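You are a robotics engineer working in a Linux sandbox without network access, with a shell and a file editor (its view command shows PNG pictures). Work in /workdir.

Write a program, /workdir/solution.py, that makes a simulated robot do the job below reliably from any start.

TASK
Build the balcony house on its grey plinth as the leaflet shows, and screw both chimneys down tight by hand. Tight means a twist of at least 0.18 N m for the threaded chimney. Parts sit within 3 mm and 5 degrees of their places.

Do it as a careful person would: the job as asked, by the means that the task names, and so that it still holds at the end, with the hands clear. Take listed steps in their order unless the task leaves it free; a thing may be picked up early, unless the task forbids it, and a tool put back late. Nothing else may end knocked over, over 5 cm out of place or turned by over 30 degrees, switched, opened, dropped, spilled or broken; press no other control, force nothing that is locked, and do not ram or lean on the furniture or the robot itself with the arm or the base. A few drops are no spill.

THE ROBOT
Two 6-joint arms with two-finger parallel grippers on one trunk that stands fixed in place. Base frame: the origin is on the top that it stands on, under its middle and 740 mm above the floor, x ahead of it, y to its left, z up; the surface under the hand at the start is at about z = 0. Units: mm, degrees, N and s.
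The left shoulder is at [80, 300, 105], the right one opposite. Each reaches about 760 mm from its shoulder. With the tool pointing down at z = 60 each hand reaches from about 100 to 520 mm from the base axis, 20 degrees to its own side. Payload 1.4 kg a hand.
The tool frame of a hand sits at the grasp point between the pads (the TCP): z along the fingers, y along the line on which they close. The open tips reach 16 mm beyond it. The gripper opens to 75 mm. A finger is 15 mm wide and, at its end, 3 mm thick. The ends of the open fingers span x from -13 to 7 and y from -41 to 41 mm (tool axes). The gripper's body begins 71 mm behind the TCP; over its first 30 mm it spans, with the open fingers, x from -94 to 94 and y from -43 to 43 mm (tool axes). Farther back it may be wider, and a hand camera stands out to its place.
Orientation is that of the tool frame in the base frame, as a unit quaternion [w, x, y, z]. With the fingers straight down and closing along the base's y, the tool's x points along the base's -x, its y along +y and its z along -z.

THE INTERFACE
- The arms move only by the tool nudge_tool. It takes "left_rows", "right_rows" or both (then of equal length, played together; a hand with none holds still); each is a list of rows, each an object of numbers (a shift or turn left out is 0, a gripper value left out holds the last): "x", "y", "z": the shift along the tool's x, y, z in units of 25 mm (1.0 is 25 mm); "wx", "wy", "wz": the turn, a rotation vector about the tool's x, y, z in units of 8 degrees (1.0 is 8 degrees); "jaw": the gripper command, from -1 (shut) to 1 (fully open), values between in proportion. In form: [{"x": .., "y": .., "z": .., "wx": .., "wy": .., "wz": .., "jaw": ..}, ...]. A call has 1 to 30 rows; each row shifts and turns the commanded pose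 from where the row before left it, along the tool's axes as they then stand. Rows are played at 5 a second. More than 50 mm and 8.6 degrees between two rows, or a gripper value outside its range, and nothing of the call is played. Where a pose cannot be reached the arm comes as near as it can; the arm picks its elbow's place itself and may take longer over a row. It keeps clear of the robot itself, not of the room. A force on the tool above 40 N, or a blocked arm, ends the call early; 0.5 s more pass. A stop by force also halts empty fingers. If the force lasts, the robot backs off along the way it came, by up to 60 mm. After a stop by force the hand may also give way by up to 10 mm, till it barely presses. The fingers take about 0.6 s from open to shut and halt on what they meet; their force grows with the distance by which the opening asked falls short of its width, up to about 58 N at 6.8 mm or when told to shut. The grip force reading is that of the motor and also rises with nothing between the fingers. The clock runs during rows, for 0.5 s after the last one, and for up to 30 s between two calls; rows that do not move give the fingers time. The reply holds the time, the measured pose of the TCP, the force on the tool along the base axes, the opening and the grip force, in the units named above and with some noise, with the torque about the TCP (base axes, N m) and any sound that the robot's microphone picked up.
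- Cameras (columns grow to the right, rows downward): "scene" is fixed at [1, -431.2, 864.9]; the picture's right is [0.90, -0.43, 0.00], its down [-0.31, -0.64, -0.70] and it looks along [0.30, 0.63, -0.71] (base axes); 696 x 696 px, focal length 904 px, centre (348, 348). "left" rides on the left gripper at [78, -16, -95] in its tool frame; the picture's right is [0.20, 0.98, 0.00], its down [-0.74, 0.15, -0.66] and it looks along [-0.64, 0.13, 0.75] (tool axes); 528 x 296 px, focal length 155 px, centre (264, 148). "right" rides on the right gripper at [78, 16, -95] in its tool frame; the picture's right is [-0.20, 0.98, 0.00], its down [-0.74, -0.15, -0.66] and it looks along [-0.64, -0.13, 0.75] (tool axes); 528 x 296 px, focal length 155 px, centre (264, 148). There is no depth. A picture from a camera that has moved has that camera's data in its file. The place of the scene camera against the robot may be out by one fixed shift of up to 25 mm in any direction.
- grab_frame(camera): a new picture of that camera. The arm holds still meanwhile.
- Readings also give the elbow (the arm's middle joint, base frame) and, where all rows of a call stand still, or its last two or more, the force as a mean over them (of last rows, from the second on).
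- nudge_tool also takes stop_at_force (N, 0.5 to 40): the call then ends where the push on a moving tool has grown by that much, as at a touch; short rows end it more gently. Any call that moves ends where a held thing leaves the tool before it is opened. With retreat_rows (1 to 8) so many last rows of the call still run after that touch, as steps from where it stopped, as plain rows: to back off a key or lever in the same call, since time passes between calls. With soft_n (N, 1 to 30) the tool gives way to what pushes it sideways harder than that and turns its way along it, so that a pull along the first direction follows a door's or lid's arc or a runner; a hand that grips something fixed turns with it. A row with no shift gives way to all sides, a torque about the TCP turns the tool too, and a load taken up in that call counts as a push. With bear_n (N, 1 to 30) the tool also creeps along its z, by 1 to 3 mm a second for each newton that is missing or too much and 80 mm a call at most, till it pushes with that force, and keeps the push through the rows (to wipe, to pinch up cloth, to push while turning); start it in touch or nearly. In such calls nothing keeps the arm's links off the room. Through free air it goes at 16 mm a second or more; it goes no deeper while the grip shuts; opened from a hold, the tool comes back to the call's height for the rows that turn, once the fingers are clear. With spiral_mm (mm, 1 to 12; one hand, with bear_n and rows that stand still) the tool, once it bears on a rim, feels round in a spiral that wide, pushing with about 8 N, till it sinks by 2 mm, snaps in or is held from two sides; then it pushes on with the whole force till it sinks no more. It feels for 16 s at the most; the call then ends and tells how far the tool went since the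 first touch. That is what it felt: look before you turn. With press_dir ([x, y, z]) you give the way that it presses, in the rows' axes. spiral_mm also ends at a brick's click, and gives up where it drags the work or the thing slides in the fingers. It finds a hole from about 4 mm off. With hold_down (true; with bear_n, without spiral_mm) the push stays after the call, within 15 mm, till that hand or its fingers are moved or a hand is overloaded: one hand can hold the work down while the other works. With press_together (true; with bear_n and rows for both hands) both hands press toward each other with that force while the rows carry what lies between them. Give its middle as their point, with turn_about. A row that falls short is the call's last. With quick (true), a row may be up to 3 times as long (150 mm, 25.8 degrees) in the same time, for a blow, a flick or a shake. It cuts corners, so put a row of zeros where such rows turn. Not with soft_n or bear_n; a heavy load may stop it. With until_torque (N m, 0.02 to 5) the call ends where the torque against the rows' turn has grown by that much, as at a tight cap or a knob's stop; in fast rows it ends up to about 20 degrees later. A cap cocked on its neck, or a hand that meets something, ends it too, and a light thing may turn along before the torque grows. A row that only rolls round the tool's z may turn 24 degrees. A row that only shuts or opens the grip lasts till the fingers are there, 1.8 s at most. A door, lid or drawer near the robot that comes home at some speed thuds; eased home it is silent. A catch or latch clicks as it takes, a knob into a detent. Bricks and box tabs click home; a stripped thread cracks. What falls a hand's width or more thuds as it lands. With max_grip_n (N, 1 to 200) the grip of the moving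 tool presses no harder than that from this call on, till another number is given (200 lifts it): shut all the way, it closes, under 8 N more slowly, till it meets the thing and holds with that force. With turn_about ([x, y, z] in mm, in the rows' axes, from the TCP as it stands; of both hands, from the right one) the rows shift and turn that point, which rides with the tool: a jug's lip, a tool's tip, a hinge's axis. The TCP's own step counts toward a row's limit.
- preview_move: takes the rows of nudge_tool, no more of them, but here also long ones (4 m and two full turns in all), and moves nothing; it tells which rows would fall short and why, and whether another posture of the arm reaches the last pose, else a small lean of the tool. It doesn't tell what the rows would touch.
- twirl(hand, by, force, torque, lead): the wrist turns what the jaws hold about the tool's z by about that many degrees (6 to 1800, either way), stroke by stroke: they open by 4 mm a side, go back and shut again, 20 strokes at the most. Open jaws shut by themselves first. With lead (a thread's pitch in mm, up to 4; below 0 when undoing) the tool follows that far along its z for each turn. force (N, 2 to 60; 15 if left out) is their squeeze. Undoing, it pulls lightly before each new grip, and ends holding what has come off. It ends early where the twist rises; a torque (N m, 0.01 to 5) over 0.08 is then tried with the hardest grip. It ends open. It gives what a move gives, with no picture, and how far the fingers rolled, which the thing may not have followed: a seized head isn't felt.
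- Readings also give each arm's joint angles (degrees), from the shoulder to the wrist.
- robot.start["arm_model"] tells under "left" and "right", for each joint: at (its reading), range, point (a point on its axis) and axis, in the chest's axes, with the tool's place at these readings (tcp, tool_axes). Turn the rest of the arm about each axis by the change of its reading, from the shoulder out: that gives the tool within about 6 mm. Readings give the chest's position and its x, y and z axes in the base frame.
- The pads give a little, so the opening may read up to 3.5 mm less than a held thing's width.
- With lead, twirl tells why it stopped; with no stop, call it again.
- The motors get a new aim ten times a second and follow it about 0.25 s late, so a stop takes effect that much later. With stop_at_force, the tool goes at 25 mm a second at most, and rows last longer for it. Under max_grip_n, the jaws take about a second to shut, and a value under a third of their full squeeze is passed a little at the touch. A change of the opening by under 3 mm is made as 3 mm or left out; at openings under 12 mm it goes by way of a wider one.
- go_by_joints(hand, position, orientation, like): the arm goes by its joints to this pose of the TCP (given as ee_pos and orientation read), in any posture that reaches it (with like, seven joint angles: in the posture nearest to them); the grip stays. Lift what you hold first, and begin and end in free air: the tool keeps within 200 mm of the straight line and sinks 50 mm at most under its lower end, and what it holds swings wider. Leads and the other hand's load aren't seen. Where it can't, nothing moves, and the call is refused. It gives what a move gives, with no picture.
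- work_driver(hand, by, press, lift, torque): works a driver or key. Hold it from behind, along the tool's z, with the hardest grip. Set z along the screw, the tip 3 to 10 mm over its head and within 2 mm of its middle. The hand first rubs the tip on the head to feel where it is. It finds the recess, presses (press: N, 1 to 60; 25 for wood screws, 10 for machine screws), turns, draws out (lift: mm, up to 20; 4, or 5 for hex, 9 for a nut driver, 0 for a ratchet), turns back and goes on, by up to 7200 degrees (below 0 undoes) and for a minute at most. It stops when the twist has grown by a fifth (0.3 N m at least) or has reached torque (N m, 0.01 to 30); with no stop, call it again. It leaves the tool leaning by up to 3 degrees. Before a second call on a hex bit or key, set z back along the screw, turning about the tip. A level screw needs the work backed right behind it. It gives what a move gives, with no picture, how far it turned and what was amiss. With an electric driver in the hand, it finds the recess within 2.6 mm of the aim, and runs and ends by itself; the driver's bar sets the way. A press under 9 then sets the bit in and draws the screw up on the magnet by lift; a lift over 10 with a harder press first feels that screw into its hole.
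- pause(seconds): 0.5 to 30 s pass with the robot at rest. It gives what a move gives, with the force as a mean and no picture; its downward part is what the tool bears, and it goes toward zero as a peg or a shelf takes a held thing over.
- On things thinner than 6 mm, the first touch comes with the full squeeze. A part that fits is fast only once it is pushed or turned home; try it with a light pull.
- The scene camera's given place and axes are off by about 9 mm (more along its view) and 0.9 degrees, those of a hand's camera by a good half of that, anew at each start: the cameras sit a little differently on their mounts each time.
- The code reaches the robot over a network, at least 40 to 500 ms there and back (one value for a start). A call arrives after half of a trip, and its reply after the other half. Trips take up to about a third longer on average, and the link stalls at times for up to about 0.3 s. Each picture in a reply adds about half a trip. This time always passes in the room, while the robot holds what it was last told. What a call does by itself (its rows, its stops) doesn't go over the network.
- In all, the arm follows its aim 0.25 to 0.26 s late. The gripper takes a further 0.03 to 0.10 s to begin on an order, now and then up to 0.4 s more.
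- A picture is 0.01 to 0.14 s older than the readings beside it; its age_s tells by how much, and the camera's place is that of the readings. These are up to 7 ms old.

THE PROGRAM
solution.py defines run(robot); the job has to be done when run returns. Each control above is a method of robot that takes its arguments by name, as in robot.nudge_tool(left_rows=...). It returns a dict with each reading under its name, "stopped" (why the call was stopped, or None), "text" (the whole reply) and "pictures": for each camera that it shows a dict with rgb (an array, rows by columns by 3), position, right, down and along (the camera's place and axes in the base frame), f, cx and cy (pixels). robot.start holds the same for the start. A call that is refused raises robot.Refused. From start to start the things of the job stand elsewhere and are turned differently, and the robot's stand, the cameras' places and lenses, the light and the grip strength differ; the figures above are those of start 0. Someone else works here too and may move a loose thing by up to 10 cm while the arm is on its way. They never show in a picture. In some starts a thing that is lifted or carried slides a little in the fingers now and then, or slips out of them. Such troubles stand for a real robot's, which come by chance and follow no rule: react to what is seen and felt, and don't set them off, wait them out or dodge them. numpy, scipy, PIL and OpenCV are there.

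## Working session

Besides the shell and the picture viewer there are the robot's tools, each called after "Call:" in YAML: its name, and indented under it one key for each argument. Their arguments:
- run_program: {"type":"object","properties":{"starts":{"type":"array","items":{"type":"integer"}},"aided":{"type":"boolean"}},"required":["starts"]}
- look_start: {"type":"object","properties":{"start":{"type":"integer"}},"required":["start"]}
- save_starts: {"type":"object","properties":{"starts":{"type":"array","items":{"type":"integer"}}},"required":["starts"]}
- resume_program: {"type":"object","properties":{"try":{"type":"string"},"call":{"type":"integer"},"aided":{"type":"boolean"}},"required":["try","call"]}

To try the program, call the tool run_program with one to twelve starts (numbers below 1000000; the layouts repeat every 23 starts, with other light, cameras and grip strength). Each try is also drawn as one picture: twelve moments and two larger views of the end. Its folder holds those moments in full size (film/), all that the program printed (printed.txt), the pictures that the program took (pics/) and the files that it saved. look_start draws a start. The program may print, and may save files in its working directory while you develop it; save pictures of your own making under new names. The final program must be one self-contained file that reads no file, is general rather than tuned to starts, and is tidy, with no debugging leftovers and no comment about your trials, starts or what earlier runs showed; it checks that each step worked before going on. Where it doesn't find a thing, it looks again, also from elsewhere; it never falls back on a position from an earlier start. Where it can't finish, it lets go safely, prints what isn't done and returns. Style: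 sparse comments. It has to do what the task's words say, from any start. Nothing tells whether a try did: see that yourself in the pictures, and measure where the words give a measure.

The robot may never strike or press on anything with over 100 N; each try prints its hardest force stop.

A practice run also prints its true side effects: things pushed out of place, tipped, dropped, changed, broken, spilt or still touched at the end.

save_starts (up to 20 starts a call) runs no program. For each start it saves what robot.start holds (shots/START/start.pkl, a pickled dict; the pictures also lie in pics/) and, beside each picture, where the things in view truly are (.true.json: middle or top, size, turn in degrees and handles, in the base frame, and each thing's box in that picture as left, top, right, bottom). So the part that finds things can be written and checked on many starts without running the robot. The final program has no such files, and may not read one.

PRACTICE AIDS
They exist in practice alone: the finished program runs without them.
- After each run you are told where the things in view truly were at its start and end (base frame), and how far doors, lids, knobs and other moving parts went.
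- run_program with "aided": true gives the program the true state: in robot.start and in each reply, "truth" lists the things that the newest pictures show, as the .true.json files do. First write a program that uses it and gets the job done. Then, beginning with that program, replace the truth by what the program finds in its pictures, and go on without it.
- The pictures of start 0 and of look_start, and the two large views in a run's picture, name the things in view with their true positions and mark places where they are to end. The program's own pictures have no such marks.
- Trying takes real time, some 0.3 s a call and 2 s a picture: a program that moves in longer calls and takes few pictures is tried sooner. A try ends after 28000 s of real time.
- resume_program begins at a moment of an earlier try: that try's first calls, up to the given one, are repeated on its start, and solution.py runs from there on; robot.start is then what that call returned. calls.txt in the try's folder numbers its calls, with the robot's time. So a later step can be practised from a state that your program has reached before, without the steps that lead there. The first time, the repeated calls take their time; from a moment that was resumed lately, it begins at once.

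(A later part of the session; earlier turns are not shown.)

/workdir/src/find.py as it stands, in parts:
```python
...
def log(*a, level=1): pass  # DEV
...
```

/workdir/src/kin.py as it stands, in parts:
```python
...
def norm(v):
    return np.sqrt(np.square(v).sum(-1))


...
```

Call:
run_program:
  starts: [26,29,31,32,33,35,36,37,38,39,40,47]
  aided: true

```text
start 26: the program ran to its end; ended at 1107 s after 791 calls; force stops 0; side effects: none; picture: runs/019_start26/film.png
truly, at the start (base frame, mm): house plinth middle [365.0, -190.0, 106.0], turned 2.0 degrees; ground storey middle [171.0, 199.0, 35.0], turned 72.0 degrees; balcony floor middle [268.0, 33.0, 9.0], turned 18.0 degrees; upper storey middle [479.0, 11.0, 36.0], turned -97.0 degrees; tiled roof middle [373.0, 252.0, 18.0], turned -73.0 degrees; house door middle [430.0, -405.0, 38.0], turned -90.0 degrees; balcony shutter middle [430.0, -347.0, 38.0], turned -90.0 degrees; balcony shutter middle [430.0, -463.0, 38.0], turned -90.0 degrees; baluster middle [299.0, -288.0, 20.0], turned -50.0 degrees; baluster middle [314.0, -343.0, 20.0], turned 97.0 degrees; baluster middle [509.0, -256.0, 20.0], turned 107.0 degrees; baluster middle [534.0, -494.0, 20.0], turned 97.0 degrees; handrail middle [418.0, -13.0, 6.0], turned -90.0 degrees; threaded chimney middle [170.0, -194.0, 15.0], turned -61.0 degrees; threaded chimney middle [221.0, -168.0, 15.0], turned -138.0 degrees; lacquer tin middle [490.0, 345.0, 31.0], turned -90.0 degrees
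truly, at the end (base frame, mm): house plinth middle [384.0, -199.0, 106.0], turned -17.0 degrees; ground storey middle [393.0, -173.0, 55.0], turned -17.0 degrees; balcony floor middle [385.0, -194.0, 99.0], turned -17.0 degrees; upper storey middle [391.0, -173.0, 133.0], turned -17.0 degrees; tiled roof middle [392.0, -173.0, 187.0], turned 162.0 degrees; baluster middle [322.0, -214.0, 118.0], turned -92.0 degrees; baluster middle [356.0, -225.0, 118.0], turned -17.0 degrees; handrail middle [373.0, -231.0, 135.0], turned 163.0 degrees; threaded chimney middle [435.0, -186.0, 220.0], turned -21.0 degrees; threaded chimney middle [349.0, -159.0, 220.0], turned -101.0 degrees; bus bonnet middle [222.0, -605.0, 14.0], turned -90.0 degrees; wheel set middle [225.0, -688.0, 20.0], turned -90.0 degrees; wheel set middle [317.0, -688.0, 20.0], turned -90.0 degrees; bus roof middle [380.0, -605.0, 13.0], turned 0.0 degrees; bus bumper middle [407.0, -686.0, 7.0], turned -90.0 degrees; bus chassis middle [215.0, -880.0, 19.0], turned -90.0 degrees
The house is built and both chimneys are tight.

start 29: the program ran to its end; ended at 1520 s after 855 calls; force stops 0; side effects: none; picture: runs/019_start29/film.png
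truly, at the start (base frame, mm): house plinth middle [409.0, 184.0, 106.0], turned -88.0 degrees; ground storey middle [156.0, 621.0, 35.0], turned -44.0 degrees; balcony floor middle [297.0, 469.0, 9.0], turned -96.0 degrees; upper storey middle [487.0, 542.0, 36.0], turned -100.0 degrees; tiled roof middle [343.0, 670.0, 18.0], turned 114.0 degrees; house door middle [430.0, -5.0, 38.0], turned -90.0 degrees; balcony shutter middle [430.0, 53.0, 38.0], turned -90.0 degrees; balcony shutter middle [430.0, -63.0, 38.0], turned -90.0 degrees; baluster middle [172.0, 196.0, 20.0], turned -152.0 degrees; baluster middle [204.0, 169.0, 20.0], turned -171.0 degrees; baluster middle [508.0, 54.0, 20.0], turned -107.0 degrees; baluster middle [502.0, 111.0, 20.0], turned -91.0 degrees; handrail middle [473.0, 361.0, 6.0], turned -69.0 degrees; threaded chimney middle [257.0, 317.0, 15.0], turned -136.0 degrees; threaded chimney middle [313.0, 99.0, 15.0], turned -3.0 degrees; bus bumper middle [407.0, -286.0, 7.0], turned -90.0 degrees
truly, at the end (base frame, mm): house plinth middle [401.0, 199.0, 106.0], turned -55.0 degrees; ground storey middle [423.0, 216.0, 55.0], turned -55.0 degrees; balcony floor middle [404.0, 203.0, 99.0], turned -55.0 degrees; upper storey middle [424.0, 215.0, 133.0], turned -55.0 degrees; tiled roof middle [424.0, 216.0, 187.0], turned -55.0 degrees; house door middle [410.0, 208.0, 57.0], turned -55.0 degrees; balcony shutter middle [395.0, 232.0, 133.0], turned -55.0 degrees; balcony shutter middle [428.0, 183.0, 133.0], turned -55.0 degrees; baluster middle [404.0, 138.0, 118.0], turned 180.0 degrees; baluster middle [342.0, 226.0, 118.0], turned 97.0 degrees; baluster middle [384.0, 167.0, 118.0], turned -128.0 degrees; baluster middle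 [363.0, 197.0, 118.0], turned -81.0 degrees; handrail middle [372.0, 182.0, 135.0], turned -55.0 degrees; threaded chimney middle [398.0, 252.0, 220.0], turned 134.0 degrees; threaded chimney middle [449.0, 178.0, 220.0], turned -53.0 degrees; bus chassis middle [215.0, -480.0, 19.0], turned -90.0 degrees
Setback: the ground storey is not where it was
Setback: the left arm was held up
The house is built and both chimneys are tight.

start 31: the program ran to its end; ended at 1372 s after 832 calls; force stops 0; side effects: none; picture: runs/019_start31/film.png
truly, at the start (base frame, mm): house plinth middle [412.0, 193.0, 106.0], turned -103.0 degrees; ground storey middle [275.0, 684.0, 35.0], turned 70.0 degrees; balcony floor middle [193.0, 438.0, 9.0], turned 67.0 degrees; upper storey middle [433.0, 419.0, 36.0], turned -94.0 degrees; tiled roof middle [546.0, 519.0, 18.0], turned -101.0 degrees; house door middle [430.0, -5.0, 38.0], turned -90.0 degrees; balcony shutter middle [430.0, 53.0, 38.0], turned -90.0 degrees; balcony shutter middle [430.0, -63.0, 38.0], turned -90.0 degrees; baluster middle [306.0, -124.0, 20.0], turned -75.0 degrees; baluster middle [292.0, 190.0, 20.0], turned 43.0 degrees; baluster middle [294.0, 90.0, 20.0], turned -150.0 degrees; baluster middle [241.0, 30.0, 20.0], turned -111.0 degrees; handrail middle [211.0, 207.0, 6.0], turned 77.0 degrees; threaded chimney middle [137.0, 309.0, 15.0], turned 75.0 degrees; threaded chimney middle [282.0, 145.0, 15.0], turned 173.0 degrees; bus bumper middle [407.0, -286.0, 7.0], turned -90.0 degrees
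truly, at the end (base frame, mm): house plinth middle [400.0, 206.0, 106.0], turned -55.0 degrees; ground storey middle [423.0, 222.0, 55.0], turned -56.0 degrees; balcony floor middle [403.0, 210.0, 99.0], turned -55.0 degrees; upper storey middle [423.0, 222.0, 133.0], turned -55.0 degrees; tiled roof middle [424.0, 222.0, 187.0], turned 125.0 degrees; house door middle [411.0, 214.0, 57.0], turned -56.0 degrees; balcony shutter middle [394.0, 237.0, 133.0], turned -55.0 degrees; balcony shutter middle [428.0, 188.0, 133.0], turned -55.0 degrees; baluster middle [403.0, 144.0, 118.0], turned -49.0 degrees; baluster middle [341.0, 233.0, 118.0], turned 16.0 degrees; baluster middle [362.0, 204.0, 118.0], turned -128.0 degrees; baluster middle [382.0, 173.0, 118.0], turned 68.0 degrees; handrail middle [372.0, 189.0, 135.0], turned 125.0 degrees; threaded chimney middle [448.0, 185.0, 220.0], turned 115.0 degrees; threaded chimney middle [397.0, 259.0, 220.0], turned 127.0 degrees
The house is built and both chimneys are tight.

start 32: the program ran to its end; ended at 1456 s after 831 calls; force stops 0; side effects: none; picture: runs/019_start32/film.png
truly, at the start (base frame, mm): house plinth middle [432.0, 205.0, 106.0], turned 175.0 degrees; ground storey middle [178.0, 442.0, 35.0], turned 101.0 degrees; balcony floor middle [300.0, 446.0, 9.0], turned -93.0 degrees; upper storey middle [463.0, 364.0, 36.0], turned -99.0 degrees; tiled roof middle [479.0, 576.0, 18.0], turned -89.0 degrees; house door middle [430.0, -5.0, 38.0], turned -90.0 degrees; balcony shutter middle [430.0, 53.0, 38.0], turned -90.0 degrees; balcony shutter middle [430.0, -63.0, 38.0], turned -90.0 degrees; baluster middle [411.0, -122.0, 20.0], turned -103.0 degrees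; baluster middle [307.0, 32.0, 20.0], turned -19.0 degrees; baluster middle [233.0, 18.0, 20.0], turned 158.0 degrees; baluster middle [173.0, 172.0, 20.0], turned -125.0 degrees; handrail middle [385.0, 389.0, 6.0], turned -90.0 degrees; threaded chimney middle [146.0, 224.0, 15.0], turned 81.0 degrees; threaded chimney middle [222.0, 132.0, 15.0], turned -35.0 degrees; bus bumper middle [407.0, -286.0, 7.0], turned -90.0 degrees
truly, at the end (base frame, mm): house plinth middle [399.0, 196.0, 106.0], turned -169.0 degrees; ground storey middle [404.0, 168.0, 55.0], turned -170.0 degrees; balcony floor middle [399.0, 189.0, 99.0], turned -169.0 degrees; upper storey middle [404.0, 169.0, 133.0], turned -169.0 degrees; tiled roof middle [404.0, 168.0, 187.0], turned -169.0 degrees; balcony shutter middle [431.0, 189.0, 133.0], turned -169.0 degrees; balcony shutter middle [372.0, 177.0, 133.0], turned -169.0 degrees; baluster middle [339.0, 216.0, 118.0], turned -45.0 degrees; baluster middle [375.0, 223.0, 118.0], turned 62.0 degrees; baluster middle [410.0, 230.0, 118.0], turned 117.0 degrees; handrail middle [393.0, 226.0, 135.0], turned -170.0 degrees; threaded chimney middle [360.0, 160.0, 220.0], turned 142.0 degrees; threaded chimney middle [448.0, 176.0, 220.0], turned -79.0 degrees; lacquer tin middle [490.0, 745.0, 31.0], turned -90.0 degrees
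The house is built and both chimneys are tight.

start 33: the program ran to its end; ended at 1439 s after 893 calls; force stops 0; side effects: none; picture: runs/019_start33/film.png
truly, at the start (base frame, mm): house plinth middle [433.0, 87.0, 106.0], turned -79.0 degrees; ground storey middle [215.0, 427.0, 35.0], turned 139.0 degrees; balcony floor middle [244.0, 265.0, 9.0], turned 29.0 degrees; upper storey middle [456.0, 315.0, 36.0], turned -31.0 degrees; tiled roof middle [397.0, 534.0, 18.0], turned -3.0 degrees; house door middle [430.0, -105.0, 38.0], turned -90.0 degrees; balcony shutter middle [430.0, -47.0, 38.0], turned -90.0 degrees; balcony shutter middle [430.0, -163.0, 38.0], turned -90.0 degrees; baluster middle [509.0, -34.0, 20.0], turned 157.0 degrees; baluster middle [209.0, 56.0, 20.0], turned 54.0 degrees; baluster middle [174.0, 61.0, 20.0], turned 11.0 degrees; baluster middle [504.0, -79.0, 20.0], turned 1.0 degrees; handrail middle [492.0, 428.0, 6.0], turned 155.0 degrees; threaded chimney middle [243.0, 124.0, 15.0], turned 44.0 degrees; threaded chimney middle [289.0, 71.0, 15.0], turned 106.0 degrees; bus roof middle [380.0, -305.0, 13.0], turned 0.0 degrees
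truly, at the end (base frame, mm): house plinth middle [383.0, 129.0, 106.0], turned -76.0 degrees; ground storey middle [409.0, 135.0, 55.0], turned -76.0 degrees; balcony floor middle [388.0, 129.0, 99.0], turned -76.0 degrees; upper storey middle [410.0, 135.0, 133.0], turned -75.0 degrees; tiled roof middle [409.0, 135.0, 187.0], turned -76.0 degrees; balcony shutter middle [387.0, 159.0, 133.0], turned -75.0 degrees; balcony shutter middle [404.0, 102.0, 133.0], turned -75.0 degrees; baluster middle [356.0, 102.0, 118.0], turned 111.0 degrees; baluster middle [339.0, 172.0, 118.0], turned -139.0 degrees; baluster middle [348.0, 137.0, 118.0], turned -19.0 degrees; baluster middle [365.0, 67.0, 118.0], turned -30.0 degrees; handrail middle [352.0, 119.0, 135.0], turned 105.0 degrees; threaded chimney middle [421.0, 92.0, 220.0], turned -39.0 degrees; threaded chimney middle [399.0, 179.0, 220.0], turned 51.0 degrees; bus chassis middle [215.0, -580.0, 19.0], turned -90.0 degrees; bus bonnet middle [222.0, -305.0, 14.0], turned -90.0 degrees
Setback: the handrail is not where it was
Setback: a part has been moved
The house is built and both chimneys are tight.

start 35: the program ran to its end; ended at 1254 s after 870 calls; force stops 0; side effects: none; picture: runs/019_start35/film.png
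truly, at the start (base frame, mm): house plinth middle [373.0, -220.0, 106.0], turned -88.0 degrees; ground storey middle [566.0, 175.0, 35.0], turned 128.0 degrees; balcony floor middle [271.0, -16.0, 9.0], turned -161.0 degrees; upper storey middle [491.0, -31.0, 36.0], turned -84.0 degrees; tiled roof middle [290.0, 248.0, 18.0], turned -166.0 degrees; house door middle [430.0, -405.0, 38.0], turned -90.0 degrees; balcony shutter middle [430.0, -347.0, 38.0], turned -90.0 degrees; balcony shutter middle [430.0, -463.0, 38.0], turned -90.0 degrees; baluster middle [492.0, -286.0, 20.0], turned 61.0 degrees; baluster middle [508.0, -249.0, 20.0], turned -81.0 degrees; baluster middle [247.0, -154.0, 20.0], turned 119.0 degrees; handrail middle [398.0, -39.0, 6.0], turned -94.0 degrees; threaded chimney middle [242.0, -235.0, 15.0], turned 30.0 degrees; threaded chimney middle [232.0, -363.0, 15.0], turned -90.0 degrees; lacquer tin middle [490.0, 345.0, 31.0], turned -90.0 degrees; lacquer tin middle [590.0, 330.0, 31.0], turned -90.0 degrees
truly, at the end (base frame, mm): house plinth middle [377.0, -181.0, 106.0], turned -128.0 degrees; ground storey middle [399.0, -197.0, 55.0], turned -127.0 degrees; balcony floor middle [380.0, -185.0, 99.0], turned -127.0 degrees; upper storey middle [399.0, -197.0, 133.0], turned -127.0 degrees; tiled roof middle [398.0, -198.0, 187.0], turned -128.0 degrees; house door middle [387.0, -189.0, 57.0], turned -127.0 degrees; balcony shutter middle [404.0, -164.0, 133.0], turned -127.0 degrees; balcony shutter middle [368.0, -212.0, 133.0], turned -127.0 degrees; baluster middle [339.0, -177.0, 118.0], turned 77.0 degrees; baluster middle [318.0, -206.0, 118.0], turned -22.0 degrees; baluster middle [360.0, -148.0, 118.0], turned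 -90.0 degrees; baluster middle [383.0, -120.0, 118.0], turned 116.0 degrees; handrail middle [350.0, -163.0, 135.0], turned -127.0 degrees; threaded chimney middle [427.0, -162.0, 220.0], turned 52.0 degrees; threaded chimney middle [372.0, -234.0, 220.0], turned -47.0 degrees; bus bonnet middle [222.0, -605.0, 14.0], turned -90.0 degrees
Setback: the roof is not where it was
The house is built and both chimneys are tight.

start 36: the program ran to its end; ended at 1266 s after 824 calls; force stops 0; side effects: none; picture: runs/019_start36/film.png
truly, at the start (base frame, mm): house plinth middle [412.0, -198.0, 106.0], turned 57.0 degrees; ground storey middle [142.0, 91.0, 35.0], turned -96.0 degrees; balcony floor middle [283.0, 15.0, 9.0], turned 30.0 degrees; upper storey middle [542.0, 107.0, 36.0], turned -20.0 degrees; tiled roof middle [326.0, 234.0, 18.0], turned -86.0 degrees; house door middle [430.0, -405.0, 38.0], turned -90.0 degrees; balcony shutter middle [430.0, -347.0, 38.0], turned -90.0 degrees; balcony shutter middle [430.0, -463.0, 38.0], turned -90.0 degrees; baluster middle [418.0, -499.0, 20.0], turned 15.0 degrees; baluster middle [282.0, -262.0, 20.0], turned -77.0 degrees; baluster middle [235.0, -399.0, 20.0], turned 28.0 degrees; baluster middle [260.0, -332.0, 20.0], turned 66.0 degrees; handrail middle [426.0, 4.0, 6.0], turned -80.0 degrees; threaded chimney middle [160.0, -216.0, 15.0], turned 9.0 degrees; threaded chimney middle [238.0, -287.0, 15.0], turned 13.0 degrees; lacquer tin middle [490.0, 345.0, 31.0], turned -90.0 degrees
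truly, at the end (base frame, mm): house plinth middle [399.0, -198.0, 106.0], turned -18.0 degrees; ground storey middle [407.0, -171.0, 55.0], turned -18.0 degrees; balcony floor middle [400.0, -193.0, 99.0], turned -18.0 degrees; upper storey middle [408.0, -172.0, 133.0], turned -18.0 degrees; tiled roof middle [408.0, -172.0, 187.0], turned 162.0 degrees; baluster middle [336.0, -211.0, 118.0], turned -113.0 degrees; handrail middle [354.0, -216.0, 135.0], turned -18.0 degrees; threaded chimney middle [450.0, -185.0, 220.0], turned -114.0 degrees; threaded chimney middle [364.0, -157.0, 220.0], turned 74.0 degrees; bus bonnet middle [222.0, -605.0, 14.0], turned -90.0 degrees; wheel set middle [225.0, -688.0, 20.0], turned -90.0 degrees; wheel set middle [317.0, -688.0, 20.0], turned -90.0 degrees; bus roof middle [380.0, -605.0, 13.0], turned 0.0 degrees; bus bumper middle [407.0, -686.0, 7.0], turned -90.0 degrees; bus chassis middle [215.0, -880.0, 19.0], turned -90.0 degrees
The house is built and both chimneys are tight.

start 37: the program ran to its end; ended at 1381 s after 875 calls; force stops 0; side effects: none; picture: runs/019_start37/film.png
truly, at the start (base frame, mm): house plinth middle [368.0, 197.0, 106.0], turned -93.0 degrees; ground storey middle [201.0, 561.0, 35.0], turned 173.0 degrees; balcony floor middle [274.0, 391.0, 9.0], turned 135.0 degrees; upper storey middle [461.0, 388.0, 36.0], turned -82.0 degrees; tiled roof middle [410.0, 606.0, 18.0], turned 98.0 degrees; house door middle [430.0, -5.0, 38.0], turned -90.0 degrees; balcony shutter middle [430.0, 53.0, 38.0], turned -90.0 degrees; balcony shutter middle [430.0, -63.0, 38.0], turned -90.0 degrees; baluster middle [351.0, -123.0, 20.0], turned 25.0 degrees;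 baluster middle [228.0, 17.0, 20.0], turned -69.0 degrees; baluster middle [234.0, 91.0, 20.0], turned -5.0 degrees; baluster middle [482.0, 195.0, 20.0], turned 133.0 degrees; handrail middle [395.0, 400.0, 6.0], turned -91.0 degrees; threaded chimney middle [186.0, 160.0, 15.0], turned -41.0 degrees; threaded chimney middle [253.0, 129.0, 15.0], turned 164.0 degrees; bus bumper middle [407.0, -286.0, 7.0], turned -90.0 degrees
truly, at the end (base frame, mm): house plinth middle [397.0, 204.0, 106.0], turned -55.0 degrees; ground storey middle [420.0, 219.0, 55.0], turned -55.0 degrees; balcony floor middle [400.0, 207.0, 99.0], turned -55.0 degrees; upper storey middle [420.0, 219.0, 133.0], turned -55.0 degrees; tiled roof middle [419.0, 220.0, 187.0], turned -55.0 degrees; house door middle [407.0, 210.0, 57.0], turned -55.0 degrees; balcony shutter middle [390.0, 235.0, 133.0], turned -55.0 degrees; balcony shutter middle [426.0, 185.0, 133.0], turned -55.0 degrees; baluster middle [400.0, 140.0, 118.0], turned 62.0 degrees; baluster middle [360.0, 201.0, 118.0], turned -51.0 degrees; baluster middle [339.0, 230.0, 118.0], turned 14.0 degrees; baluster middle [380.0, 171.0, 118.0], turned 94.0 degrees; handrail middle [370.0, 185.0, 135.0], turned -55.0 degrees; threaded chimney middle [446.0, 183.0, 220.0], turned 32.0 degrees; threaded chimney middle [394.0, 257.0, 220.0], turned 123.0 degrees
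Setback: the baluster could not be reached
The house is built and both chimneys are tight.

start 38: the program ran to its end; ended at 1222 s after 880 calls; force stops 0; side effects: none; picture: runs/019_start38/film.png
truly, at the start (base frame, mm): house plinth middle [338.0, -190.0, 106.0], turned -94.0 degrees; ground storey middle [114.0, -45.0, 35.0], turned 85.0 degrees; balcony floor middle [312.0, 5.0, 9.0], turned -90.0 degrees; upper storey middle [470.0, 8.0, 36.0], turned -99.0 degrees; tiled roof middle [401.0, 199.0, 18.0], turned -128.0 degrees; house door middle [430.0, -405.0, 38.0], turned -90.0 degrees; balcony shutter middle [430.0, -347.0, 38.0], turned -90.0 degrees; balcony shutter middle [430.0, -463.0, 38.0], turned -90.0 degrees; baluster middle [167.0, -341.0, 20.0], turned -171.0 degrees; baluster middle [488.0, -267.0, 20.0], turned -130.0 degrees; baluster middle [235.0, -200.0, 20.0], turned 101.0 degrees; baluster middle [490.0, -235.0, 20.0], turned -168.0 degrees; handrail middle [398.0, 12.0, 6.0], turned -85.0 degrees; threaded chimney middle [180.0, -161.0, 15.0], turned -97.0 degrees; threaded chimney middle [188.0, -258.0, 15.0], turned 87.0 degrees; lacquer tin middle [490.0, 345.0, 31.0], turned -90.0 degrees
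truly, at the end (base frame, mm): house plinth middle [393.0, -191.0, 106.0], turned -126.0 degrees; ground storey middle [415.0, -207.0, 55.0], turned -126.0 degrees; balcony floor middle [396.0, -195.0, 99.0], turned -125.0 degrees; upper storey middle [415.0, -207.0, 133.0], turned -126.0 degrees; tiled roof middle [414.0, -208.0, 187.0], turned -126.0 degrees; house door middle [402.0, -198.0, 57.0], turned -126.0 degrees; balcony shutter middle [420.0, -173.0, 133.0], turned -126.0 degrees; balcony shutter middle [385.0, -222.0, 133.0], turned -126.0 degrees; baluster middle [335.0, -218.0, 118.0], turned 47.0 degrees; baluster middle [355.0, -188.0, 118.0], turned 5.0 degrees; baluster middle [376.0, -158.0, 118.0], turned -27.0 degrees; baluster middle [397.0, -129.0, 118.0], turned 76.0 degrees; handrail middle [366.0, -173.0, 135.0], turned -126.0 degrees; threaded chimney middle [441.0, -171.0, 220.0], turned -122.0 degrees; threaded chimney middle [389.0, -244.0, 220.0], turned 133.0 degrees; bus bonnet middle [222.0, -605.0, 14.0], turned -90.0 degrees
Setback: the baluster is not where it was
Setback: a part has been moved
The house is built and both chimneys are tight.

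start 39: the program ran to its end; ended at 1788 s after 1168 calls; force stops 0; side effects: none; picture: runs/019_start39/film.png
truly, at the start (base frame, mm): house plinth middle [423.0, -189.0, 106.0], turned 11.0 degrees; ground storey middle [250.0, 163.0, 35.0], turned 5.0 degrees; balcony floor middle [195.0, 9.0, 9.0], turned -62.0 degrees; upper storey middle [581.0, 168.0, 36.0], turned -96.0 degrees; tiled roof middle [256.0, 286.0, 18.0], turned 6.0 degrees; house door middle [430.0, -405.0, 38.0], turned -90.0 degrees; balcony shutter middle [430.0, -347.0, 38.0], turned -90.0 degrees; balcony shutter middle [430.0, -463.0, 38.0], turned -90.0 degrees; baluster middle [504.0, -323.0, 20.0], turned 152.0 degrees; baluster middle [310.0, -303.0, 20.0], turned 42.0 degrees; baluster middle [278.0, -139.0, 20.0], turned 172.0 degrees; baluster middle [496.0, -470.0, 20.0], turned 22.0 degrees; handrail middle [233.0, -208.0, 6.0], turned 171.0 degrees; threaded chimney middle [206.0, -141.0, 15.0], turned -26.0 degrees; threaded chimney middle [163.0, -286.0, 15.0], turned 88.0 degrees; lacquer tin middle [490.0, 345.0, 31.0], turned -90.0 degrees
truly, at the end (base frame, mm): house plinth middle [417.0, -188.0, 106.0], turned -22.0 degrees; ground storey middle [427.0, -163.0, 55.0], turned -23.0 degrees; balcony floor middle [419.0, -183.0, 99.0], turned -23.0 degrees; upper storey middle [428.0, -162.0, 133.0], turned -23.0 degrees; tiled roof middle [428.0, -163.0, 187.0], turned -23.0 degrees; baluster middle [387.0, -211.0, 118.0], turned 45.0 degrees; baluster middle [354.0, -197.0, 118.0], turned -85.0 degrees; handrail middle [404.0, -218.0, 135.0], turned 157.0 degrees; threaded chimney middle [387.0, -145.0, 220.0], turned -19.0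 degrees; threaded chimney middle [470.0, -179.0, 220.0], turned 17.0 degrees; bus bonnet middle [222.0, -605.0, 14.0], turned -90.0 degrees; wheel set middle [225.0, -688.0, 20.0], turned -90.0 degrees; wheel set middle [317.0, -688.0, 20.0], turned -90.0 degrees; bus roof middle [380.0, -605.0, 13.0], turned 0.0 degrees; bus bumper middle [407.0, -686.0, 7.0], turned -90.0 degrees; bus chassis middle [215.0, -880.0, 19.0], turned -90.0 degrees
Setback: the baluster would not go in
Setback: the roof is not where it was
Setback: the right arm was held up
The house is built and both chimneys are tight.

start 40: the program ran to its end; ended at 1122 s after 872 calls; force stops 0; side effects: none; picture: runs/019_start40/film.png
truly, at the start (base frame, mm): house plinth middle [385.0, 102.0, 106.0], turned -92.0 degrees; ground storey middle [271.0, 468.0, 35.0], turned 158.0 degrees; balcony floor middle [307.0, 310.0, 9.0], turned -93.0 degrees; upper storey middle [471.0, 292.0, 36.0], turned -90.0 degrees; tiled roof middle [593.0, 463.0, 18.0], turned 164.0 degrees; house door middle [430.0, -105.0, 38.0], turned -90.0 degrees; balcony shutter middle [430.0, -47.0, 38.0], turned -90.0 degrees; balcony shutter middle [430.0, -163.0, 38.0], turned -90.0 degrees; baluster middle [498.0, -207.0, 20.0], turned -130.0 degrees; baluster middle [278.0, 138.0, 20.0], turned 19.0 degrees; baluster middle [491.0, 112.0, 20.0], turned 45.0 degrees; baluster middle [473.0, -4.0, 20.0], turned 87.0 degrees; handrail middle [396.0, 290.0, 6.0], turned 84.0 degrees; threaded chimney middle [160.0, 89.0, 15.0], turned 148.0 degrees; threaded chimney middle [191.0, 25.0, 15.0], turned 91.0 degrees; bus roof middle [380.0, -305.0, 13.0], turned 0.0 degrees
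truly, at the end (base frame, mm): house plinth middle [376.0, 108.0, 106.0], turned -72.0 degrees; ground storey middle [402.0, 115.0, 55.0], turned -72.0 degrees; balcony floor middle [380.0, 110.0, 99.0], turned -73.0 degrees; upper storey middle [402.0, 115.0, 133.0], turned -73.0 degrees; tiled roof middle [403.0, 116.0, 187.0], turned 107.0 degrees; baluster middle [360.0, 47.0, 118.0], turned -115.0 degrees; baluster middle [329.0, 151.0, 118.0], turned 20.0 degrees; baluster middle [338.0, 117.0, 118.0], turned 53.0 degrees; handrail middle [345.0, 99.0, 135.0], turned 107.0 degrees; threaded chimney middle [389.0, 159.0, 220.0], turned -173.0 degrees; threaded chimney middle [416.0, 73.0, 220.0], turned 147.0 degrees; bus chassis middle [215.0, -580.0, 19.0], turned -90.0 degrees; wheel set middle [225.0, -388.0, 20.0], turned -90.0 degrees; wheel set middle [317.0, -388.0, 20.0], turned -90.0 degrees; bus bonnet middle [222.0, -305.0, 14.0], turned -90.0 degrees; bus bumper middle [407.0, -386.0, 7.0], turned -90.0 degrees
The house is built and both chimneys are tight.

start 47: the program ran to its end; ended at 1303 s after 893 calls; force stops 0; side effects: none; picture: runs/019_start47/film.png
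truly, at the start (base frame, mm): house plinth middle [384.0, -216.0, 106.0], turned -91.0 degrees; ground storey middle [114.0, -7.0, 35.0], turned 96.0 degrees; balcony floor middle [348.0, 7.0, 9.0], turned -92.0 degrees; upper storey middle [498.0, -169.0, 36.0], turned -94.0 degrees; tiled roof middle [513.0, 127.0, 18.0], turned 30.0 degrees; house door middle [430.0, -405.0, 38.0], turned -90.0 degrees; balcony shutter middle [430.0, -347.0, 38.0], turned -90.0 degrees; balcony shutter middle [430.0, -463.0, 38.0], turned -90.0 degrees; baluster middle [557.0, -494.0, 20.0], turned 163.0 degrees; baluster middle [497.0, -320.0, 20.0], turned -62.0 degrees; baluster middle [271.0, -176.0, 20.0], turned -49.0 degrees; handrail middle [338.0, 185.0, 6.0], turned 119.0 degrees; threaded chimney middle [244.0, -223.0, 15.0], turned 150.0 degrees; threaded chimney middle [285.0, -363.0, 15.0], turned 92.0 degrees; lacquer tin middle [490.0, 345.0, 31.0], turned -90.0 degrees; bus bonnet middle [222.0, -605.0, 14.0], turned -90.0 degrees
truly, at the end (base frame, mm): house plinth middle [412.0, -197.0, 106.0], turned -125.0 degrees; ground storey middle [435.0, -212.0, 55.0], turned -125.0 degrees; balcony floor middle [416.0, -201.0, 99.0], turned -125.0 degrees; upper storey middle [434.0, -213.0, 133.0], turned -124.0 degrees; tiled roof middle [433.0, -213.0, 187.0], turned 55.0 degrees; house door middle [423.0, -203.0, 57.0], turned -125.0 degrees; balcony shutter middle [437.0, -180.0, 133.0], turned -124.0 degrees; balcony shutter middle [405.0, -229.0, 133.0], turned -125.0 degrees; baluster middle [355.0, -224.0, 118.0], turned -122.0 degrees; baluster middle [396.0, -165.0, 118.0], turned -32.0 degrees; baluster middle [416.0, -136.0, 118.0], turned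 -40.0 degrees; baluster middle [375.0, -195.0, 118.0], turned 10.0 degrees; handrail middle [385.0, -180.0, 135.0], turned 55.0 degrees; threaded chimney middle [460.0, -176.0, 220.0], turned 55.0 degrees; threaded chimney middle [409.0, -250.0, 220.0], turned 49.0 degrees; bus bonnet middle [222.0, -605.0, 14.0], turned -90.0 degrees
Setback: the right arm was held up
The house is built and both chimneys are tight.
```

```bash
cd /workdir && cp -r src old/src_019 && cat > fin.py <<'EOF'
import sys,glob,re,numpy as np
want={'gro':[(0,27.7,54.7)],'flo':[(0,5.5,98.6)],'upp':[(0,27.7,132.5)],'roo':[(0,28,186.5)],'doo':[(0,12.5,56.5)],'shu':[(30,12.5,133),(-30,12.5,133)],'bal':[(x,-32,117.5) for x in(-54,-18,18,54)],'han':[(0,-32,135)],'chi':[(45,28,220),(-45,28,220)]}
for d in sorted(glob.glob(f'runs/{sys.argv[1]}_*')):
    L=open(d+'/log.txt').read().splitlines(); f=[l for l in L if ' FINAL ' in l]
    out=[]; n=set()
    if f:
        for m in re.finditer(r'(\w{3}) \[([^\]]*)\] (-?\d+) t',f[0]):
            if m[1]=='pli': continue
            p=np.array(m[2].split(),float); e=np.linalg.norm(p-want[m[1]],axis=1); n.add((m[1],e.argmin()))
            a=0 if m[1] in('bal','chi') else abs((int(m[3])+90)%180-90) if m[1] in ('roo','han','doo','shu') else abs(int(m[3]))
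            out.append((e.min(),a,m[1],int(m[3])))
    st=[l for l in L if ' stroke ' in l]; tw=[re.findall(r'\[([^\]]*)\]',l)[1].split()[-3:] for l in st]
    print(d[5:],len(n),'worst %.1f %s'%(max(out)[0],max(out)[2]) if out else '','ang',max(o[1] for o in out) if out else '', 'flipped',[o[2] for o in out if o[2] in('doo','shu') and abs(o[3])>90],[ (l.split()[4],t) for l,t in zip(st,tw) if float(t[-1])>0.25],'thuds',sum('thud' in l for l in L),'crack',sum('crack' in l for l in L))
EOF
python fin.py 019; grep -h "HEARD\|STOPPED" runs/019_*/log.txt | sed 's/^\[[^]]*\]//; s/[0-9.-]\+/N/g' | cut -c1-150 | sort | uniq -c | sort -rn | head -20
```

```text
019_start26 14 worst 2.2 han ang 1 flipped [] [('1455.39', ['0.25', '0.31', '0.39']), ('1455.51', ['0.23', '0.33', '0.32'])] thuds 0 crack 0
019_start29 14 worst 3.1 han ang 0 flipped [] [('1448.51', ['-0.23', '0.28', '0.34']), ('1451.08', ['0.19', '0.27', '0.37'])] thuds 0 crack 0
019_start31 14 worst 2.3 bal ang 1 flipped [] [('1457.68', ['0.22', '0.22', '0.43']), ('1464.81', ['0.27', '0.29', '0.38'])] thuds 0 crack 0
019_start32 14 worst 2.0 flo ang 1 flipped [] [('1466.25', ['0.18', '0.37', '0.31']), ('1462.21', ['0.21', '0.34', '0.36'])] thuds 0 crack 0
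019_start33 14 worst 2.4 shu ang 1 flipped [] [('1484.93', ['0.13', '0.46', '0.36']), ('1458.56', ['0.19', '0.29', '0.5'])] thuds 0 crack 0
019_start35 14 worst 3.1 bal ang 1 flipped [] [('1457.67', ['0.32', '0.3', '0.42']), ('1465.88', ['0.15', '0.44', '0.38'])] thuds 0 crack 0
019_start36 14 worst 37.2 han ang 2 flipped [] [('1442.98', ['-0.09', '0.09', '0.28']), ('1464.59', ['0.3', '0.27', '0.42']), ('1462.33', ['0.22', '0.39', '0.36'])] thuds 0 crack 0
019_start37 14 worst 2.4 bal ang 0 flipped [] [('1466.09', ['0.21', '0.34', '0.45']), ('1453.29', ['0.16', '0.33', '0.43'])] thuds 0 crack 0
019_start38 14 worst 2.2 bal ang 1 flipped [] [('1455.57', ['0.3', '0.31', '0.34']), ('1462.79', ['0.27', '0.33', '0.51'])] thuds 0 crack 0
019_start39 13 worst 1.9 bal ang 1 flipped [] [('1458.3', ['0.21', '0.37', '0.28']), ('1461.84', ['0.14', '0.3', '0.37'])] thuds 0 crack 0
019_start40 13 worst 2.7 bal ang 3 flipped [] [('1470.7', ['0.33', '0.22', '0.53']), ('1456.17', ['0.24', '0.26', '0.46'])] thuds 0 crack 0
019_start47 14 worst 2.5 shu ang 1 flipped [] [('1456.44', ['0.21', '0.31', '0.5']), ('1451.05', ['0.22', '0.36', '0.44'])] thuds 0 crack 0
     14  STOPPED stopped in row N (right hand): the torque grew by the amount asked; the commanded pose is now the measured one
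     13  STOPPED stopped in row N (left hand): the torque grew by the amount asked; the commanded pose is now the measured one
      1  STOPPED stopped in row N (left hand): the held thing left the tool; the commanded pose is now the measured one
```

```bash
cd /workdir && for s in 29 37 39 47; do echo "== $s"; grep -v "^   \|vs truth" runs/019_start$s/log.txt | grep -B4 "SETBACK.*\(held up\|reached\)" | cut -c1-260; done
```

```text
== 29
[201 416s cpu35] at grasp [-0.05  0.4  -0.99  0.05 -0.18 -0.2 ] [-0.39  0.09  0.99]
[202 418s cpu35] shut 19.2 20 [-0.44 -0.15  0.5 ]
[205 419s cpu35] hold floor [-0.2   0.11  0.97  0.44  0.27  0.15] [4.12] [array([  0.8 , 230.69])]
[206 424s cpu36] STOPPED stopped in row 14 (left hand): the held thing left the tool; the commanded pose is now the measured one
[206 424s cpu36] SETBACK the left arm was held up
== 37
[442 638s cpu50]    TRUE rel [-0.49  1.29  0.86] 150.0 tilt 0 est [-0.17  0.73  0.1 ]  plinth [397.0, 202.0, 106.0] -55.0
[442 638s cpu50] LEG baluster left final pinch [ 0.  0. 22.] lean 35.0 [ 0.   15.86  0.    0.  ]
[444 644s cpu50] refind baluster [-0.95 -0.45 -0.17  0.02 -0.   -0.02] [0.86 0.81] [ 0.85  0.99 31.2 ]
[446 646s cpu50] refind baluster [ 0.1  -0.33 -0.01 -0.01  0.   -0.13] [0.77] [ 0.77  1.   43.5 ]
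[453 654s cpu50] SETBACK the baluster could not be reached
== 39
[768 1133s cpu113] gauge handrail [ 0.17  0.21  0.15  0.05  0.08 -0.05] 0.89 [(0.89, 0.2), (0.87, 0.2), (0.23, 10.5)] [ 0.32  0.59 76.24]
[768 1133s cpu113]    TRUE rel [-0.86 -0.09  0.88] 179.0 tilt 0 est [0.26 0.24 0.15]  plinth [422.0, -191.0, 106.0] -16.0
[768 1133s cpu113] LEG roof right final pinch [ 0.  0. 32.] lean 42.0 [ 0.   17.53  0.    0.  ]
[772 1150s cpu113] refind roof [0.24 0.96 0.18 0.03 0.08 0.04] [0.78 0.74] [ 0.78  0.93 76.57]
[778 1157s cpu113] SETBACK the right arm was held up
== 47
[191 308s cpu24] gauge ground storey [-0.63  0.15  1.35  0.04 -0.2  -0.73] 0.82 [(0.82, 1.3), (0.82, 1.3), (0.82, 1.4)] [  0.87   0.8  335.71]
[191 308s cpu24]    TRUE rel [-0.9  -0.26  0.3 ] 0.0 tilt 0 est [-0.75  0.13  1.35] [ 0.04 -0.2  -0.73] plinth [412.0, -196.0, 106.0] -125.0
[191 308s cpu24] LEG door right final pinch [ 0.  0. 56.] lean 56.0 [ 0.   16.64  0.    0.  ]
[193 315s cpu24] refind door [-0.64 -0.24 -0.11  0.01  0.01 -0.69] [0.82 0.79] [ 0.83  0.98 71.56]
[194 317s cpu24] SETBACK the right arm was held up
```

```bash
cd /workdir && for s in 29 35 36 40; do grep " FINAL " runs/019_start$s/log.txt | cut -c1-1300; done; cat mv.py; python mv.py 019_start37 446 453;  python mv.py 019_start39 772 778; python mv.py 019_start47 192 195
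```

```text
[854 1514s cpu80] FINAL pli [  0.   0. 106.] 0 t0 | gro [-1.3 27.8 55. ] 0 t0 | flo [-1.6  4.8 99. ] 0 t0 | upp [  0.1  28.  133. ] 0 t0 | roo [ -0.7  28.6 187. ] 0 t0 | doo [-2.2 12.5 57. ] 0 t0 | shu [-30.5  14.  133. ] 0 t0 | shu [ 28.6  12.9 133. ] 0 t0 | bal [ 51.7 -32.5 118. ] -125 t0 | bal [-56.  -32.8 118. ] 152 t0 | bal [ 16.5 -32.3 118. ] -73 t0 | bal [-20.2 -32.3 118. ] -26 t0 | han [ -2.7 -33.5 135. ] 0 t0 | chi [-45.1  27.9 220. ] -171 t0 | chi [ 44.7  27.3 220. ] 2 t0
[869 1248s cpu79] FINAL pli [  0.   0. 106.] 0 t0 | gro [-0.9 27.2 55. ] 1 t0 | flo [ 1.3  4.8 99. ] 1 t0 | upp [ -0.9  27.2 133. ] 1 t0 | roo [  0.5  27.  187. ] 0 t0 | doo [ 0.1 12.8 57. ] 1 t0 | shu [-30.   10.8 133. ] 1 t0 | shu [ 30.  12. 133.] 1 t0 | bal [ 20.2 -32.4 118. ] -155 t0 | bal [ 56.  -31.1 118. ] 106 t0 | bal [-15.5 -33.7 118. ] 38 t0 | bal [-51.8 -32.8 118. ] -116 t0 | han [  2.4 -32.4 135. ] 1 t0 | chi [-45.8  27.7 220. ] -180 t0 | chi [ 44.8  28.7 220. ] 81 t0
[823 1261s cpu80] FINAL pli [  0.   0. 106.] 0 t0 | gro [-0.7 28.2 55. ] 0 t0 | flo [-0.6  5.1 99. ] 0 t0 | upp [  0.5  27.5 133. ] 0 t0 | roo [  0.5  27.5 187. ] -180 t0 | doo [-0.9 12.3 57. ] 0 t0 | shu [-29.3  12.6 133. ] -2 t0 | shu [ 30.5  13.1 133. ] -1 t0 | bal [ 52.3 -31.4 118. ] 135 t0 | bal [-55.9 -31.8 118. ] -95 t0 | bal [ 16.5 -31.4 118. ] 81 t0 | bal [-18.9 -32.4 118. ] -10 t0 | han [-37.2 -31.  135. ] 0 t0 | chi [ 44.5  28.1 220. ] -96 t0 | chi [-46.   28.2 220. ] 92 t0
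[871 1117s cpu70] FINAL pli [  0.   0. 106.] 0 t0 | gro [ 1.4 26.9 55. ] 0 t0 | flo [-0.7  4.4 99. ] -1 t0 | upp [  1.4  26.9 133. ] -1 t0 | roo [  0.7  28.2 187. ] 179 t0 | shu [-28.6  12.4 133. ] -1 t0 | shu [ 30.3  12.2 133. ] -3 t0 | bal [ 53.1 -34.1 118. ] -43 t0 | bal [-55.4 -31.4 118. ] 92 t0 | bal [-20.3 -33.4 118. ] 125 t0 | bal [ 16.7 -32.8 118. ] 77 t0 | han [ -1.  -32.3 135. ] 179 t0 | chi [-44.5  28.1 220. ] -101 t0 | chi [ 45.6  27.2 220. ] -141 t0
import sys,pickle,numpy as np; sys.path.insert(0,'src')
from kin import *
np.set_printoptions(precision=2,suppress=True,linewidth=220)
M=pickle.load(open(f'runs/{sys.argv[1]}/moves.pkl','rb')); a,b=int(sys.argv[2]),int(sys.argv[3]); last={}
for n,h,rows,w,q,aim,sag,f,held in M:
    if a<=n<=b and h in last: print(n,rows,'ask',w-last[h][0],'daim',aim-last[h][1],'got',q-last[h][0],'lead',aim-q-sag,'mm',(fk(h,q)-fk(h,w))[:3,3].round(1))
    last[h]=q,aim
448 3 ask [-0.1   1.7   5.14 -7.03 -0.35 -0.04] daim [-0.19  1.71  5.06 -6.93 -0.69  0.07] got [-0.09  1.45  5.81 -7.57 -0.28  0.04] lead [ 0.09  0.74 -0.1   0.12 -0.26  0.7 ] mm [-0.5  0.9 -1. ]
449 1 ask [-0.06  0.24 -0.38  0.15 -0.03 -0.05] daim [-0.13  0.2  -0.99  0.39 -0.05 -0.25] got [-0.05  0.51 -0.15  0.14 -0.11  0.09] lead [ 0.01  0.39 -0.81  0.28 -0.2   0.36] mm [-1.2  1.  -3.7]
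450 1 ask [-0.1  -0.01 -1.22  1.23 -0.06 -0.09] daim [-0.21 -0.03 -1.03  1.38 -0.1  -0.36] got [-0.04  0.05 -0.33  0.49 -0.15 -0.1 ] lead [-0.16  0.31 -1.52  1.17 -0.15  0.1 ] mm [-1.7  0.9 -4.5]
451 1 ask [-0.15  0.   -1.44  1.44 -0.09 -0.13] daim [-0.2   0.01 -0.7   0.86 -0.16 -0.39] got [-0.06  0.02 -0.67  0.76 -0.11 -0.13] lead [-0.3   0.3  -1.37  1.12 -0.2  -0.16] mm [-1.5  0.5 -3.6]
452 1 ask [-0.18  0.07 -0.96  0.89 -0.1  -0.15] daim [-0.17  0.12 -0.52  0.49 -0.17 -0.3 ] got [-0.08 -0.13 -0.46  0.32 -0.13 -0.36] lead [-0.4   0.54 -1.29  1.17 -0.24 -0.1 ] mm [-0.7 -0.5 -0.3]
453 1 ask [-0.17 -0.19 -0.47  0.67 -0.1  -0.14] daim [-0.16 -0.94 -0.25  0.25 -0.15 -0.33] got [-0.06  0.08 -1.35  1.32 -0.01 -0.33] lead [-0.49 -0.48 -0.1  -0.   -0.38 -0.11] mm [ 0.4 -1.6  1.8]
773 4 ask [  0.26   1.34  11.77 -12.66   0.18  -0.36] daim [  0.34  -0.34  15.21 -13.71   0.18  -0.75] got [  0.4   -0.19  13.9  -13.98   0.34  -0.27] lead [ 0.07  2.08 -1.55  0.9   0.34 -0.4 ] mm [-1.7 -2.6  3.7]
774 1 ask [-0.11  0.83 -0.91  0.07 -0.07 -0.09] daim [-0.25 -0.55 -0.17 -0.01 -0.27 -0.1 ] got [-0.07 -0.02  0.24 -0.11  0.04 -0.01] lead [-0.12  1.55 -1.96  1.    0.03 -0.48] mm [-1.1 -3.4  1.1]
775 1 ask [-0.06  1.44 -2.21  0.76 -0.03 -0.05] daim [-0.09  0.54 -1.03  0.39 -0.09 -0.04] got [-0.    0.28 -0.84  0.21 -0.02 -0.11] lead [-0.2   1.66 -1.94  1.18 -0.05 -0.42] mm [-1.1 -2.6  3.4]
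776 1 ask [-0.05  0.92 -0.31 -0.6  -0.03 -0.04] daim [-0.06  0.13  0.36 -2.1  -0.07 -0.04] got [-0.08  0.12 -0.14 -1.41  0.11  0.05] lead [-0.18  1.46 -1.21  0.39 -0.23 -0.51] mm [1.2 2.4 8.4]
777 1 ask [-0.18  1.06 -0.3   1.65 -0.3  -0.03] daim [-0.22  0.35 -0.13  1.67 -0.45 -0.03] got [-0.17  0.35  0.02  0.81 -0.44 -0.26] lead [-0.23  1.32 -1.37  1.26 -0.24 -0.28] mm [0.2 2.2 6.4]
778 1 ask [-0.25 -0.42  1.83 -1.44 -0.16 -0.2 ] daim [-0.26 -2.11  3.77 -2.95 -0.24 -0.31] got [-0.08 -0.42  3.25 -2.06 -0.31 -0.34] lead [-0.41 -0.48 -0.84  0.2  -0.18 -0.25] mm [-2.9 -3.  -8. ]
192 21 ask [  -6.84  -10.83    2.3   -25.92   23.43 -128.59] daim [  -6.16  -10.79    2.97  -29.01   22.51 -127.81] got [  -5.58  -11.13    2.79  -27.94   22.53 -126.07] lead [-1.5  -0.19  0.09  1.6   1.27 -2.94] mm [ 6.1 11.1  4.6]
194 4 ask [ -1.4    4.18   9.94 -12.43   1.57  -2.02] daim [ -0.23   4.84  10.42 -14.45   0.78   0.41] got [  0.01   4.11  10.18 -15.39   0.84   0.57] lead [-1.74  0.54  0.34  2.54  1.21 -3.1 ] mm [ 9.8 10.3  7.8]
195 1 ask [-1.42  0.06 -0.24  2.96  0.73 -2.59] daim [0. 0. 0. 0. 0. 0.] got [-0.04  0.04  0.    0.   -0.19 -0.08] lead [-1.7   0.5   0.34  2.54  1.4  -3.03] mm [ 9.8 10.5  7.6]
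```

View /workdir/runs/019_start36/film.png

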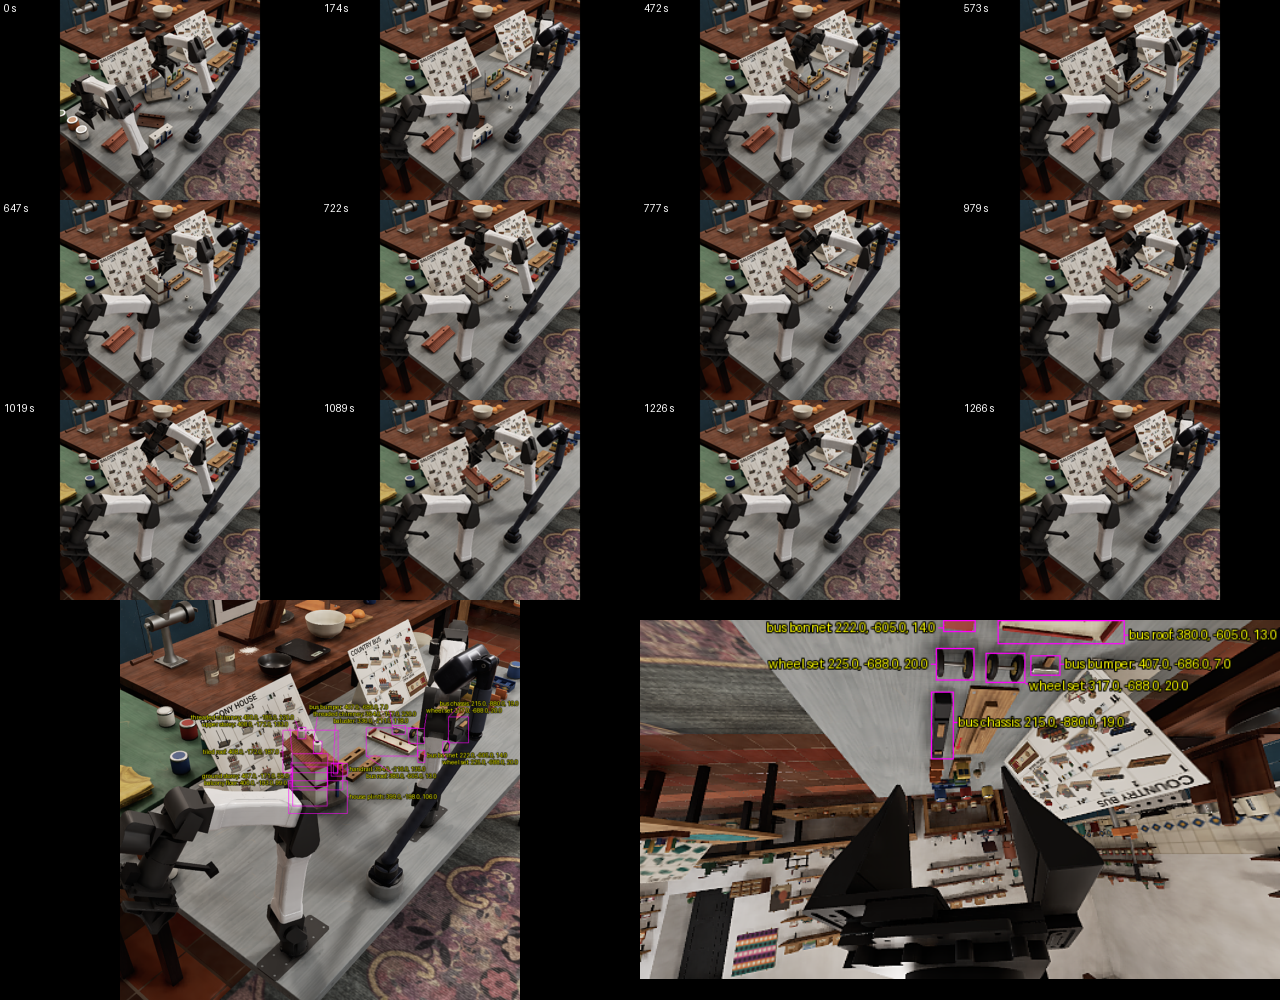

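```bash
cd /workdir && awk '/LEG handrail/{p=1} /LEG roof/{p=0} p' runs/019_start36/log.txt | cut -c1-240; ls runs/019_start36/ | grep -i handr
```

```text
[464 682s cpu56] LEG handrail right final pinch [0. 0. 8.] lean 7.0 [ 0.   17.28  0.    0.  ]
     still moving [0.63 0.23]
[468 692s cpu56] refind handrail [-1.3   1.48  0.05  0.07 -0.01 -0.27] [0.6  0.55] [ 0.59  0.91 81.31]
[470 694s cpu56] refind handrail [ 0.39 -0.57 -0.08  0.01 -0.01  0.13] [0.53] [  0.53   0.96 106.76]
[476 700s cpu56] at grasp [ 0.79  0.14 -0.98  0.5  -0.17  0.36] [-0.01  0.92  0.88]
[477 701s cpu56] shut 15.0 16 [0.1  2.   1.47]
     hold try 0 0.58 113.68 [ 0.88 -0.3   0.5   0.35  0.38 -0.01]
     hold try 0.5 0.63 114.52 [ 3.46 -0.31  0.03  1.04  0.94  0.15]
     hold try 1 0.62 116.32 [ 3.49 -0.44  0.15  0.98  1.17  0.29]
[479 702s cpu56] hold handrail [ 1.73 -0.31  1.73  1.04  0.94  0.15] [2.38 2.43 2.27] [array([  0.62, 116.32])]
[482 708s cpu57] house [-0.39 -0.49  0.3   0.19  0.12  0.35] [0.7  0.7  0.71] [array([  0.62, 341.22]), array([  0.79, 307.62])]
     hold try 0 0.59 103.49 [-0.81  0.03 -0.02 -0.31 -2.11 -0.46]
     hold try 0.5 0.58 103.14 [-1.36 -0.22  0.57 -0.02 -2.99 -0.59]
     hold try 1 0.57 98.82 [-1.38 -0.16  0.67  0.55 -3.01 -0.76]
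     hold try 2 0.58 98.1 [-1.3  -0.01  0.36  0.57 -3.15 -0.89]
[482 708s cpu58] hold handrail [ 1.32 -0.22  1.45  0.64 -0.23 -0.11] [2.39 2.14 1.96 1.76] [array([  0.57, 104.99]), array([ 0.52, 52.1 ])]
[485 712s cpu59] house [-0.03  0.46  0.27  0.03 -0.03 -0.02] [0.71 0.71 0.71] [array([  0.64, 415.61]), array([  0.81, 286.37])]
     hold try 0 0.59 108.96 [-0.36  0.12 -0.08 -0.26 -1.12 -0.29]
     hold try 0.5 0.61 108.19 [-0.61  0.    0.24 -0.36 -1.43 -0.31]
     hold try 1 0.6 101.1 [-0.63 -0.04  0.71  0.46 -1.23 -0.45]
     hold try 2 0.57 102.8 [-0.67 -0.05  0.46  0.54 -1.49 -0.45]
[485 712s cpu60] hold handrail [ 1.16 -0.07  1.04  0.32 -0.97 -0.28] [2.4  2.27 2.08 1.74] [array([  0.61, 108.32]), array([ 0.55, 47.92])]
[488 717s cpu60]    TRUE rel [-36.23   0.61  12.4 ] -1.0 tilt 2 est [-0.21  0.38 11.08]  plinth [403.0, -196.0, 106.0] -14.0
[489 718s cpu60] lower -2.5 [-0.4   0.7   3.52] [ 0.4  -0.12 -0.23] [1.4 0.6 3.2]
[490 720s cpu60]    TRUE rel [-36.23   0.61   2.4 ] -1.0 tilt 2 est [0.17 0.02 0.94]  plinth [403.0, -196.0, 106.0] -14.0
[494 722s cpu61] house [ 0.08 -0.62 -0.26 -0.11  0.03 -0.04] [0.72 0.72 0.72] [array([  0.65, 341.04]), array([  0.8 , 279.48])]
[494 722s cpu61] gauge handrail [-0.35  0.75 -0.93 -0.6  -0.01 -0.4 ] 0.53 [(0.53, -0.9), (0.51, -0.6), (0.11, 7.7)] [  0.14   0.66 164.46]
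[494 722s cpu61]    TRUE rel [-37.44   1.34   1.4 ] 0.0 tilt 0 est [-0.36  0.82 -0.92]  plinth [403.0, -196.0, 106.0] -14.0
s_0470_refindhandrail.jpg
s_0479_holdhandrail.jpg
s_0482_holdhandrail.jpg
s_0485_holdhandrail.jpg
s_0494_gaugehandrail.jpg
```

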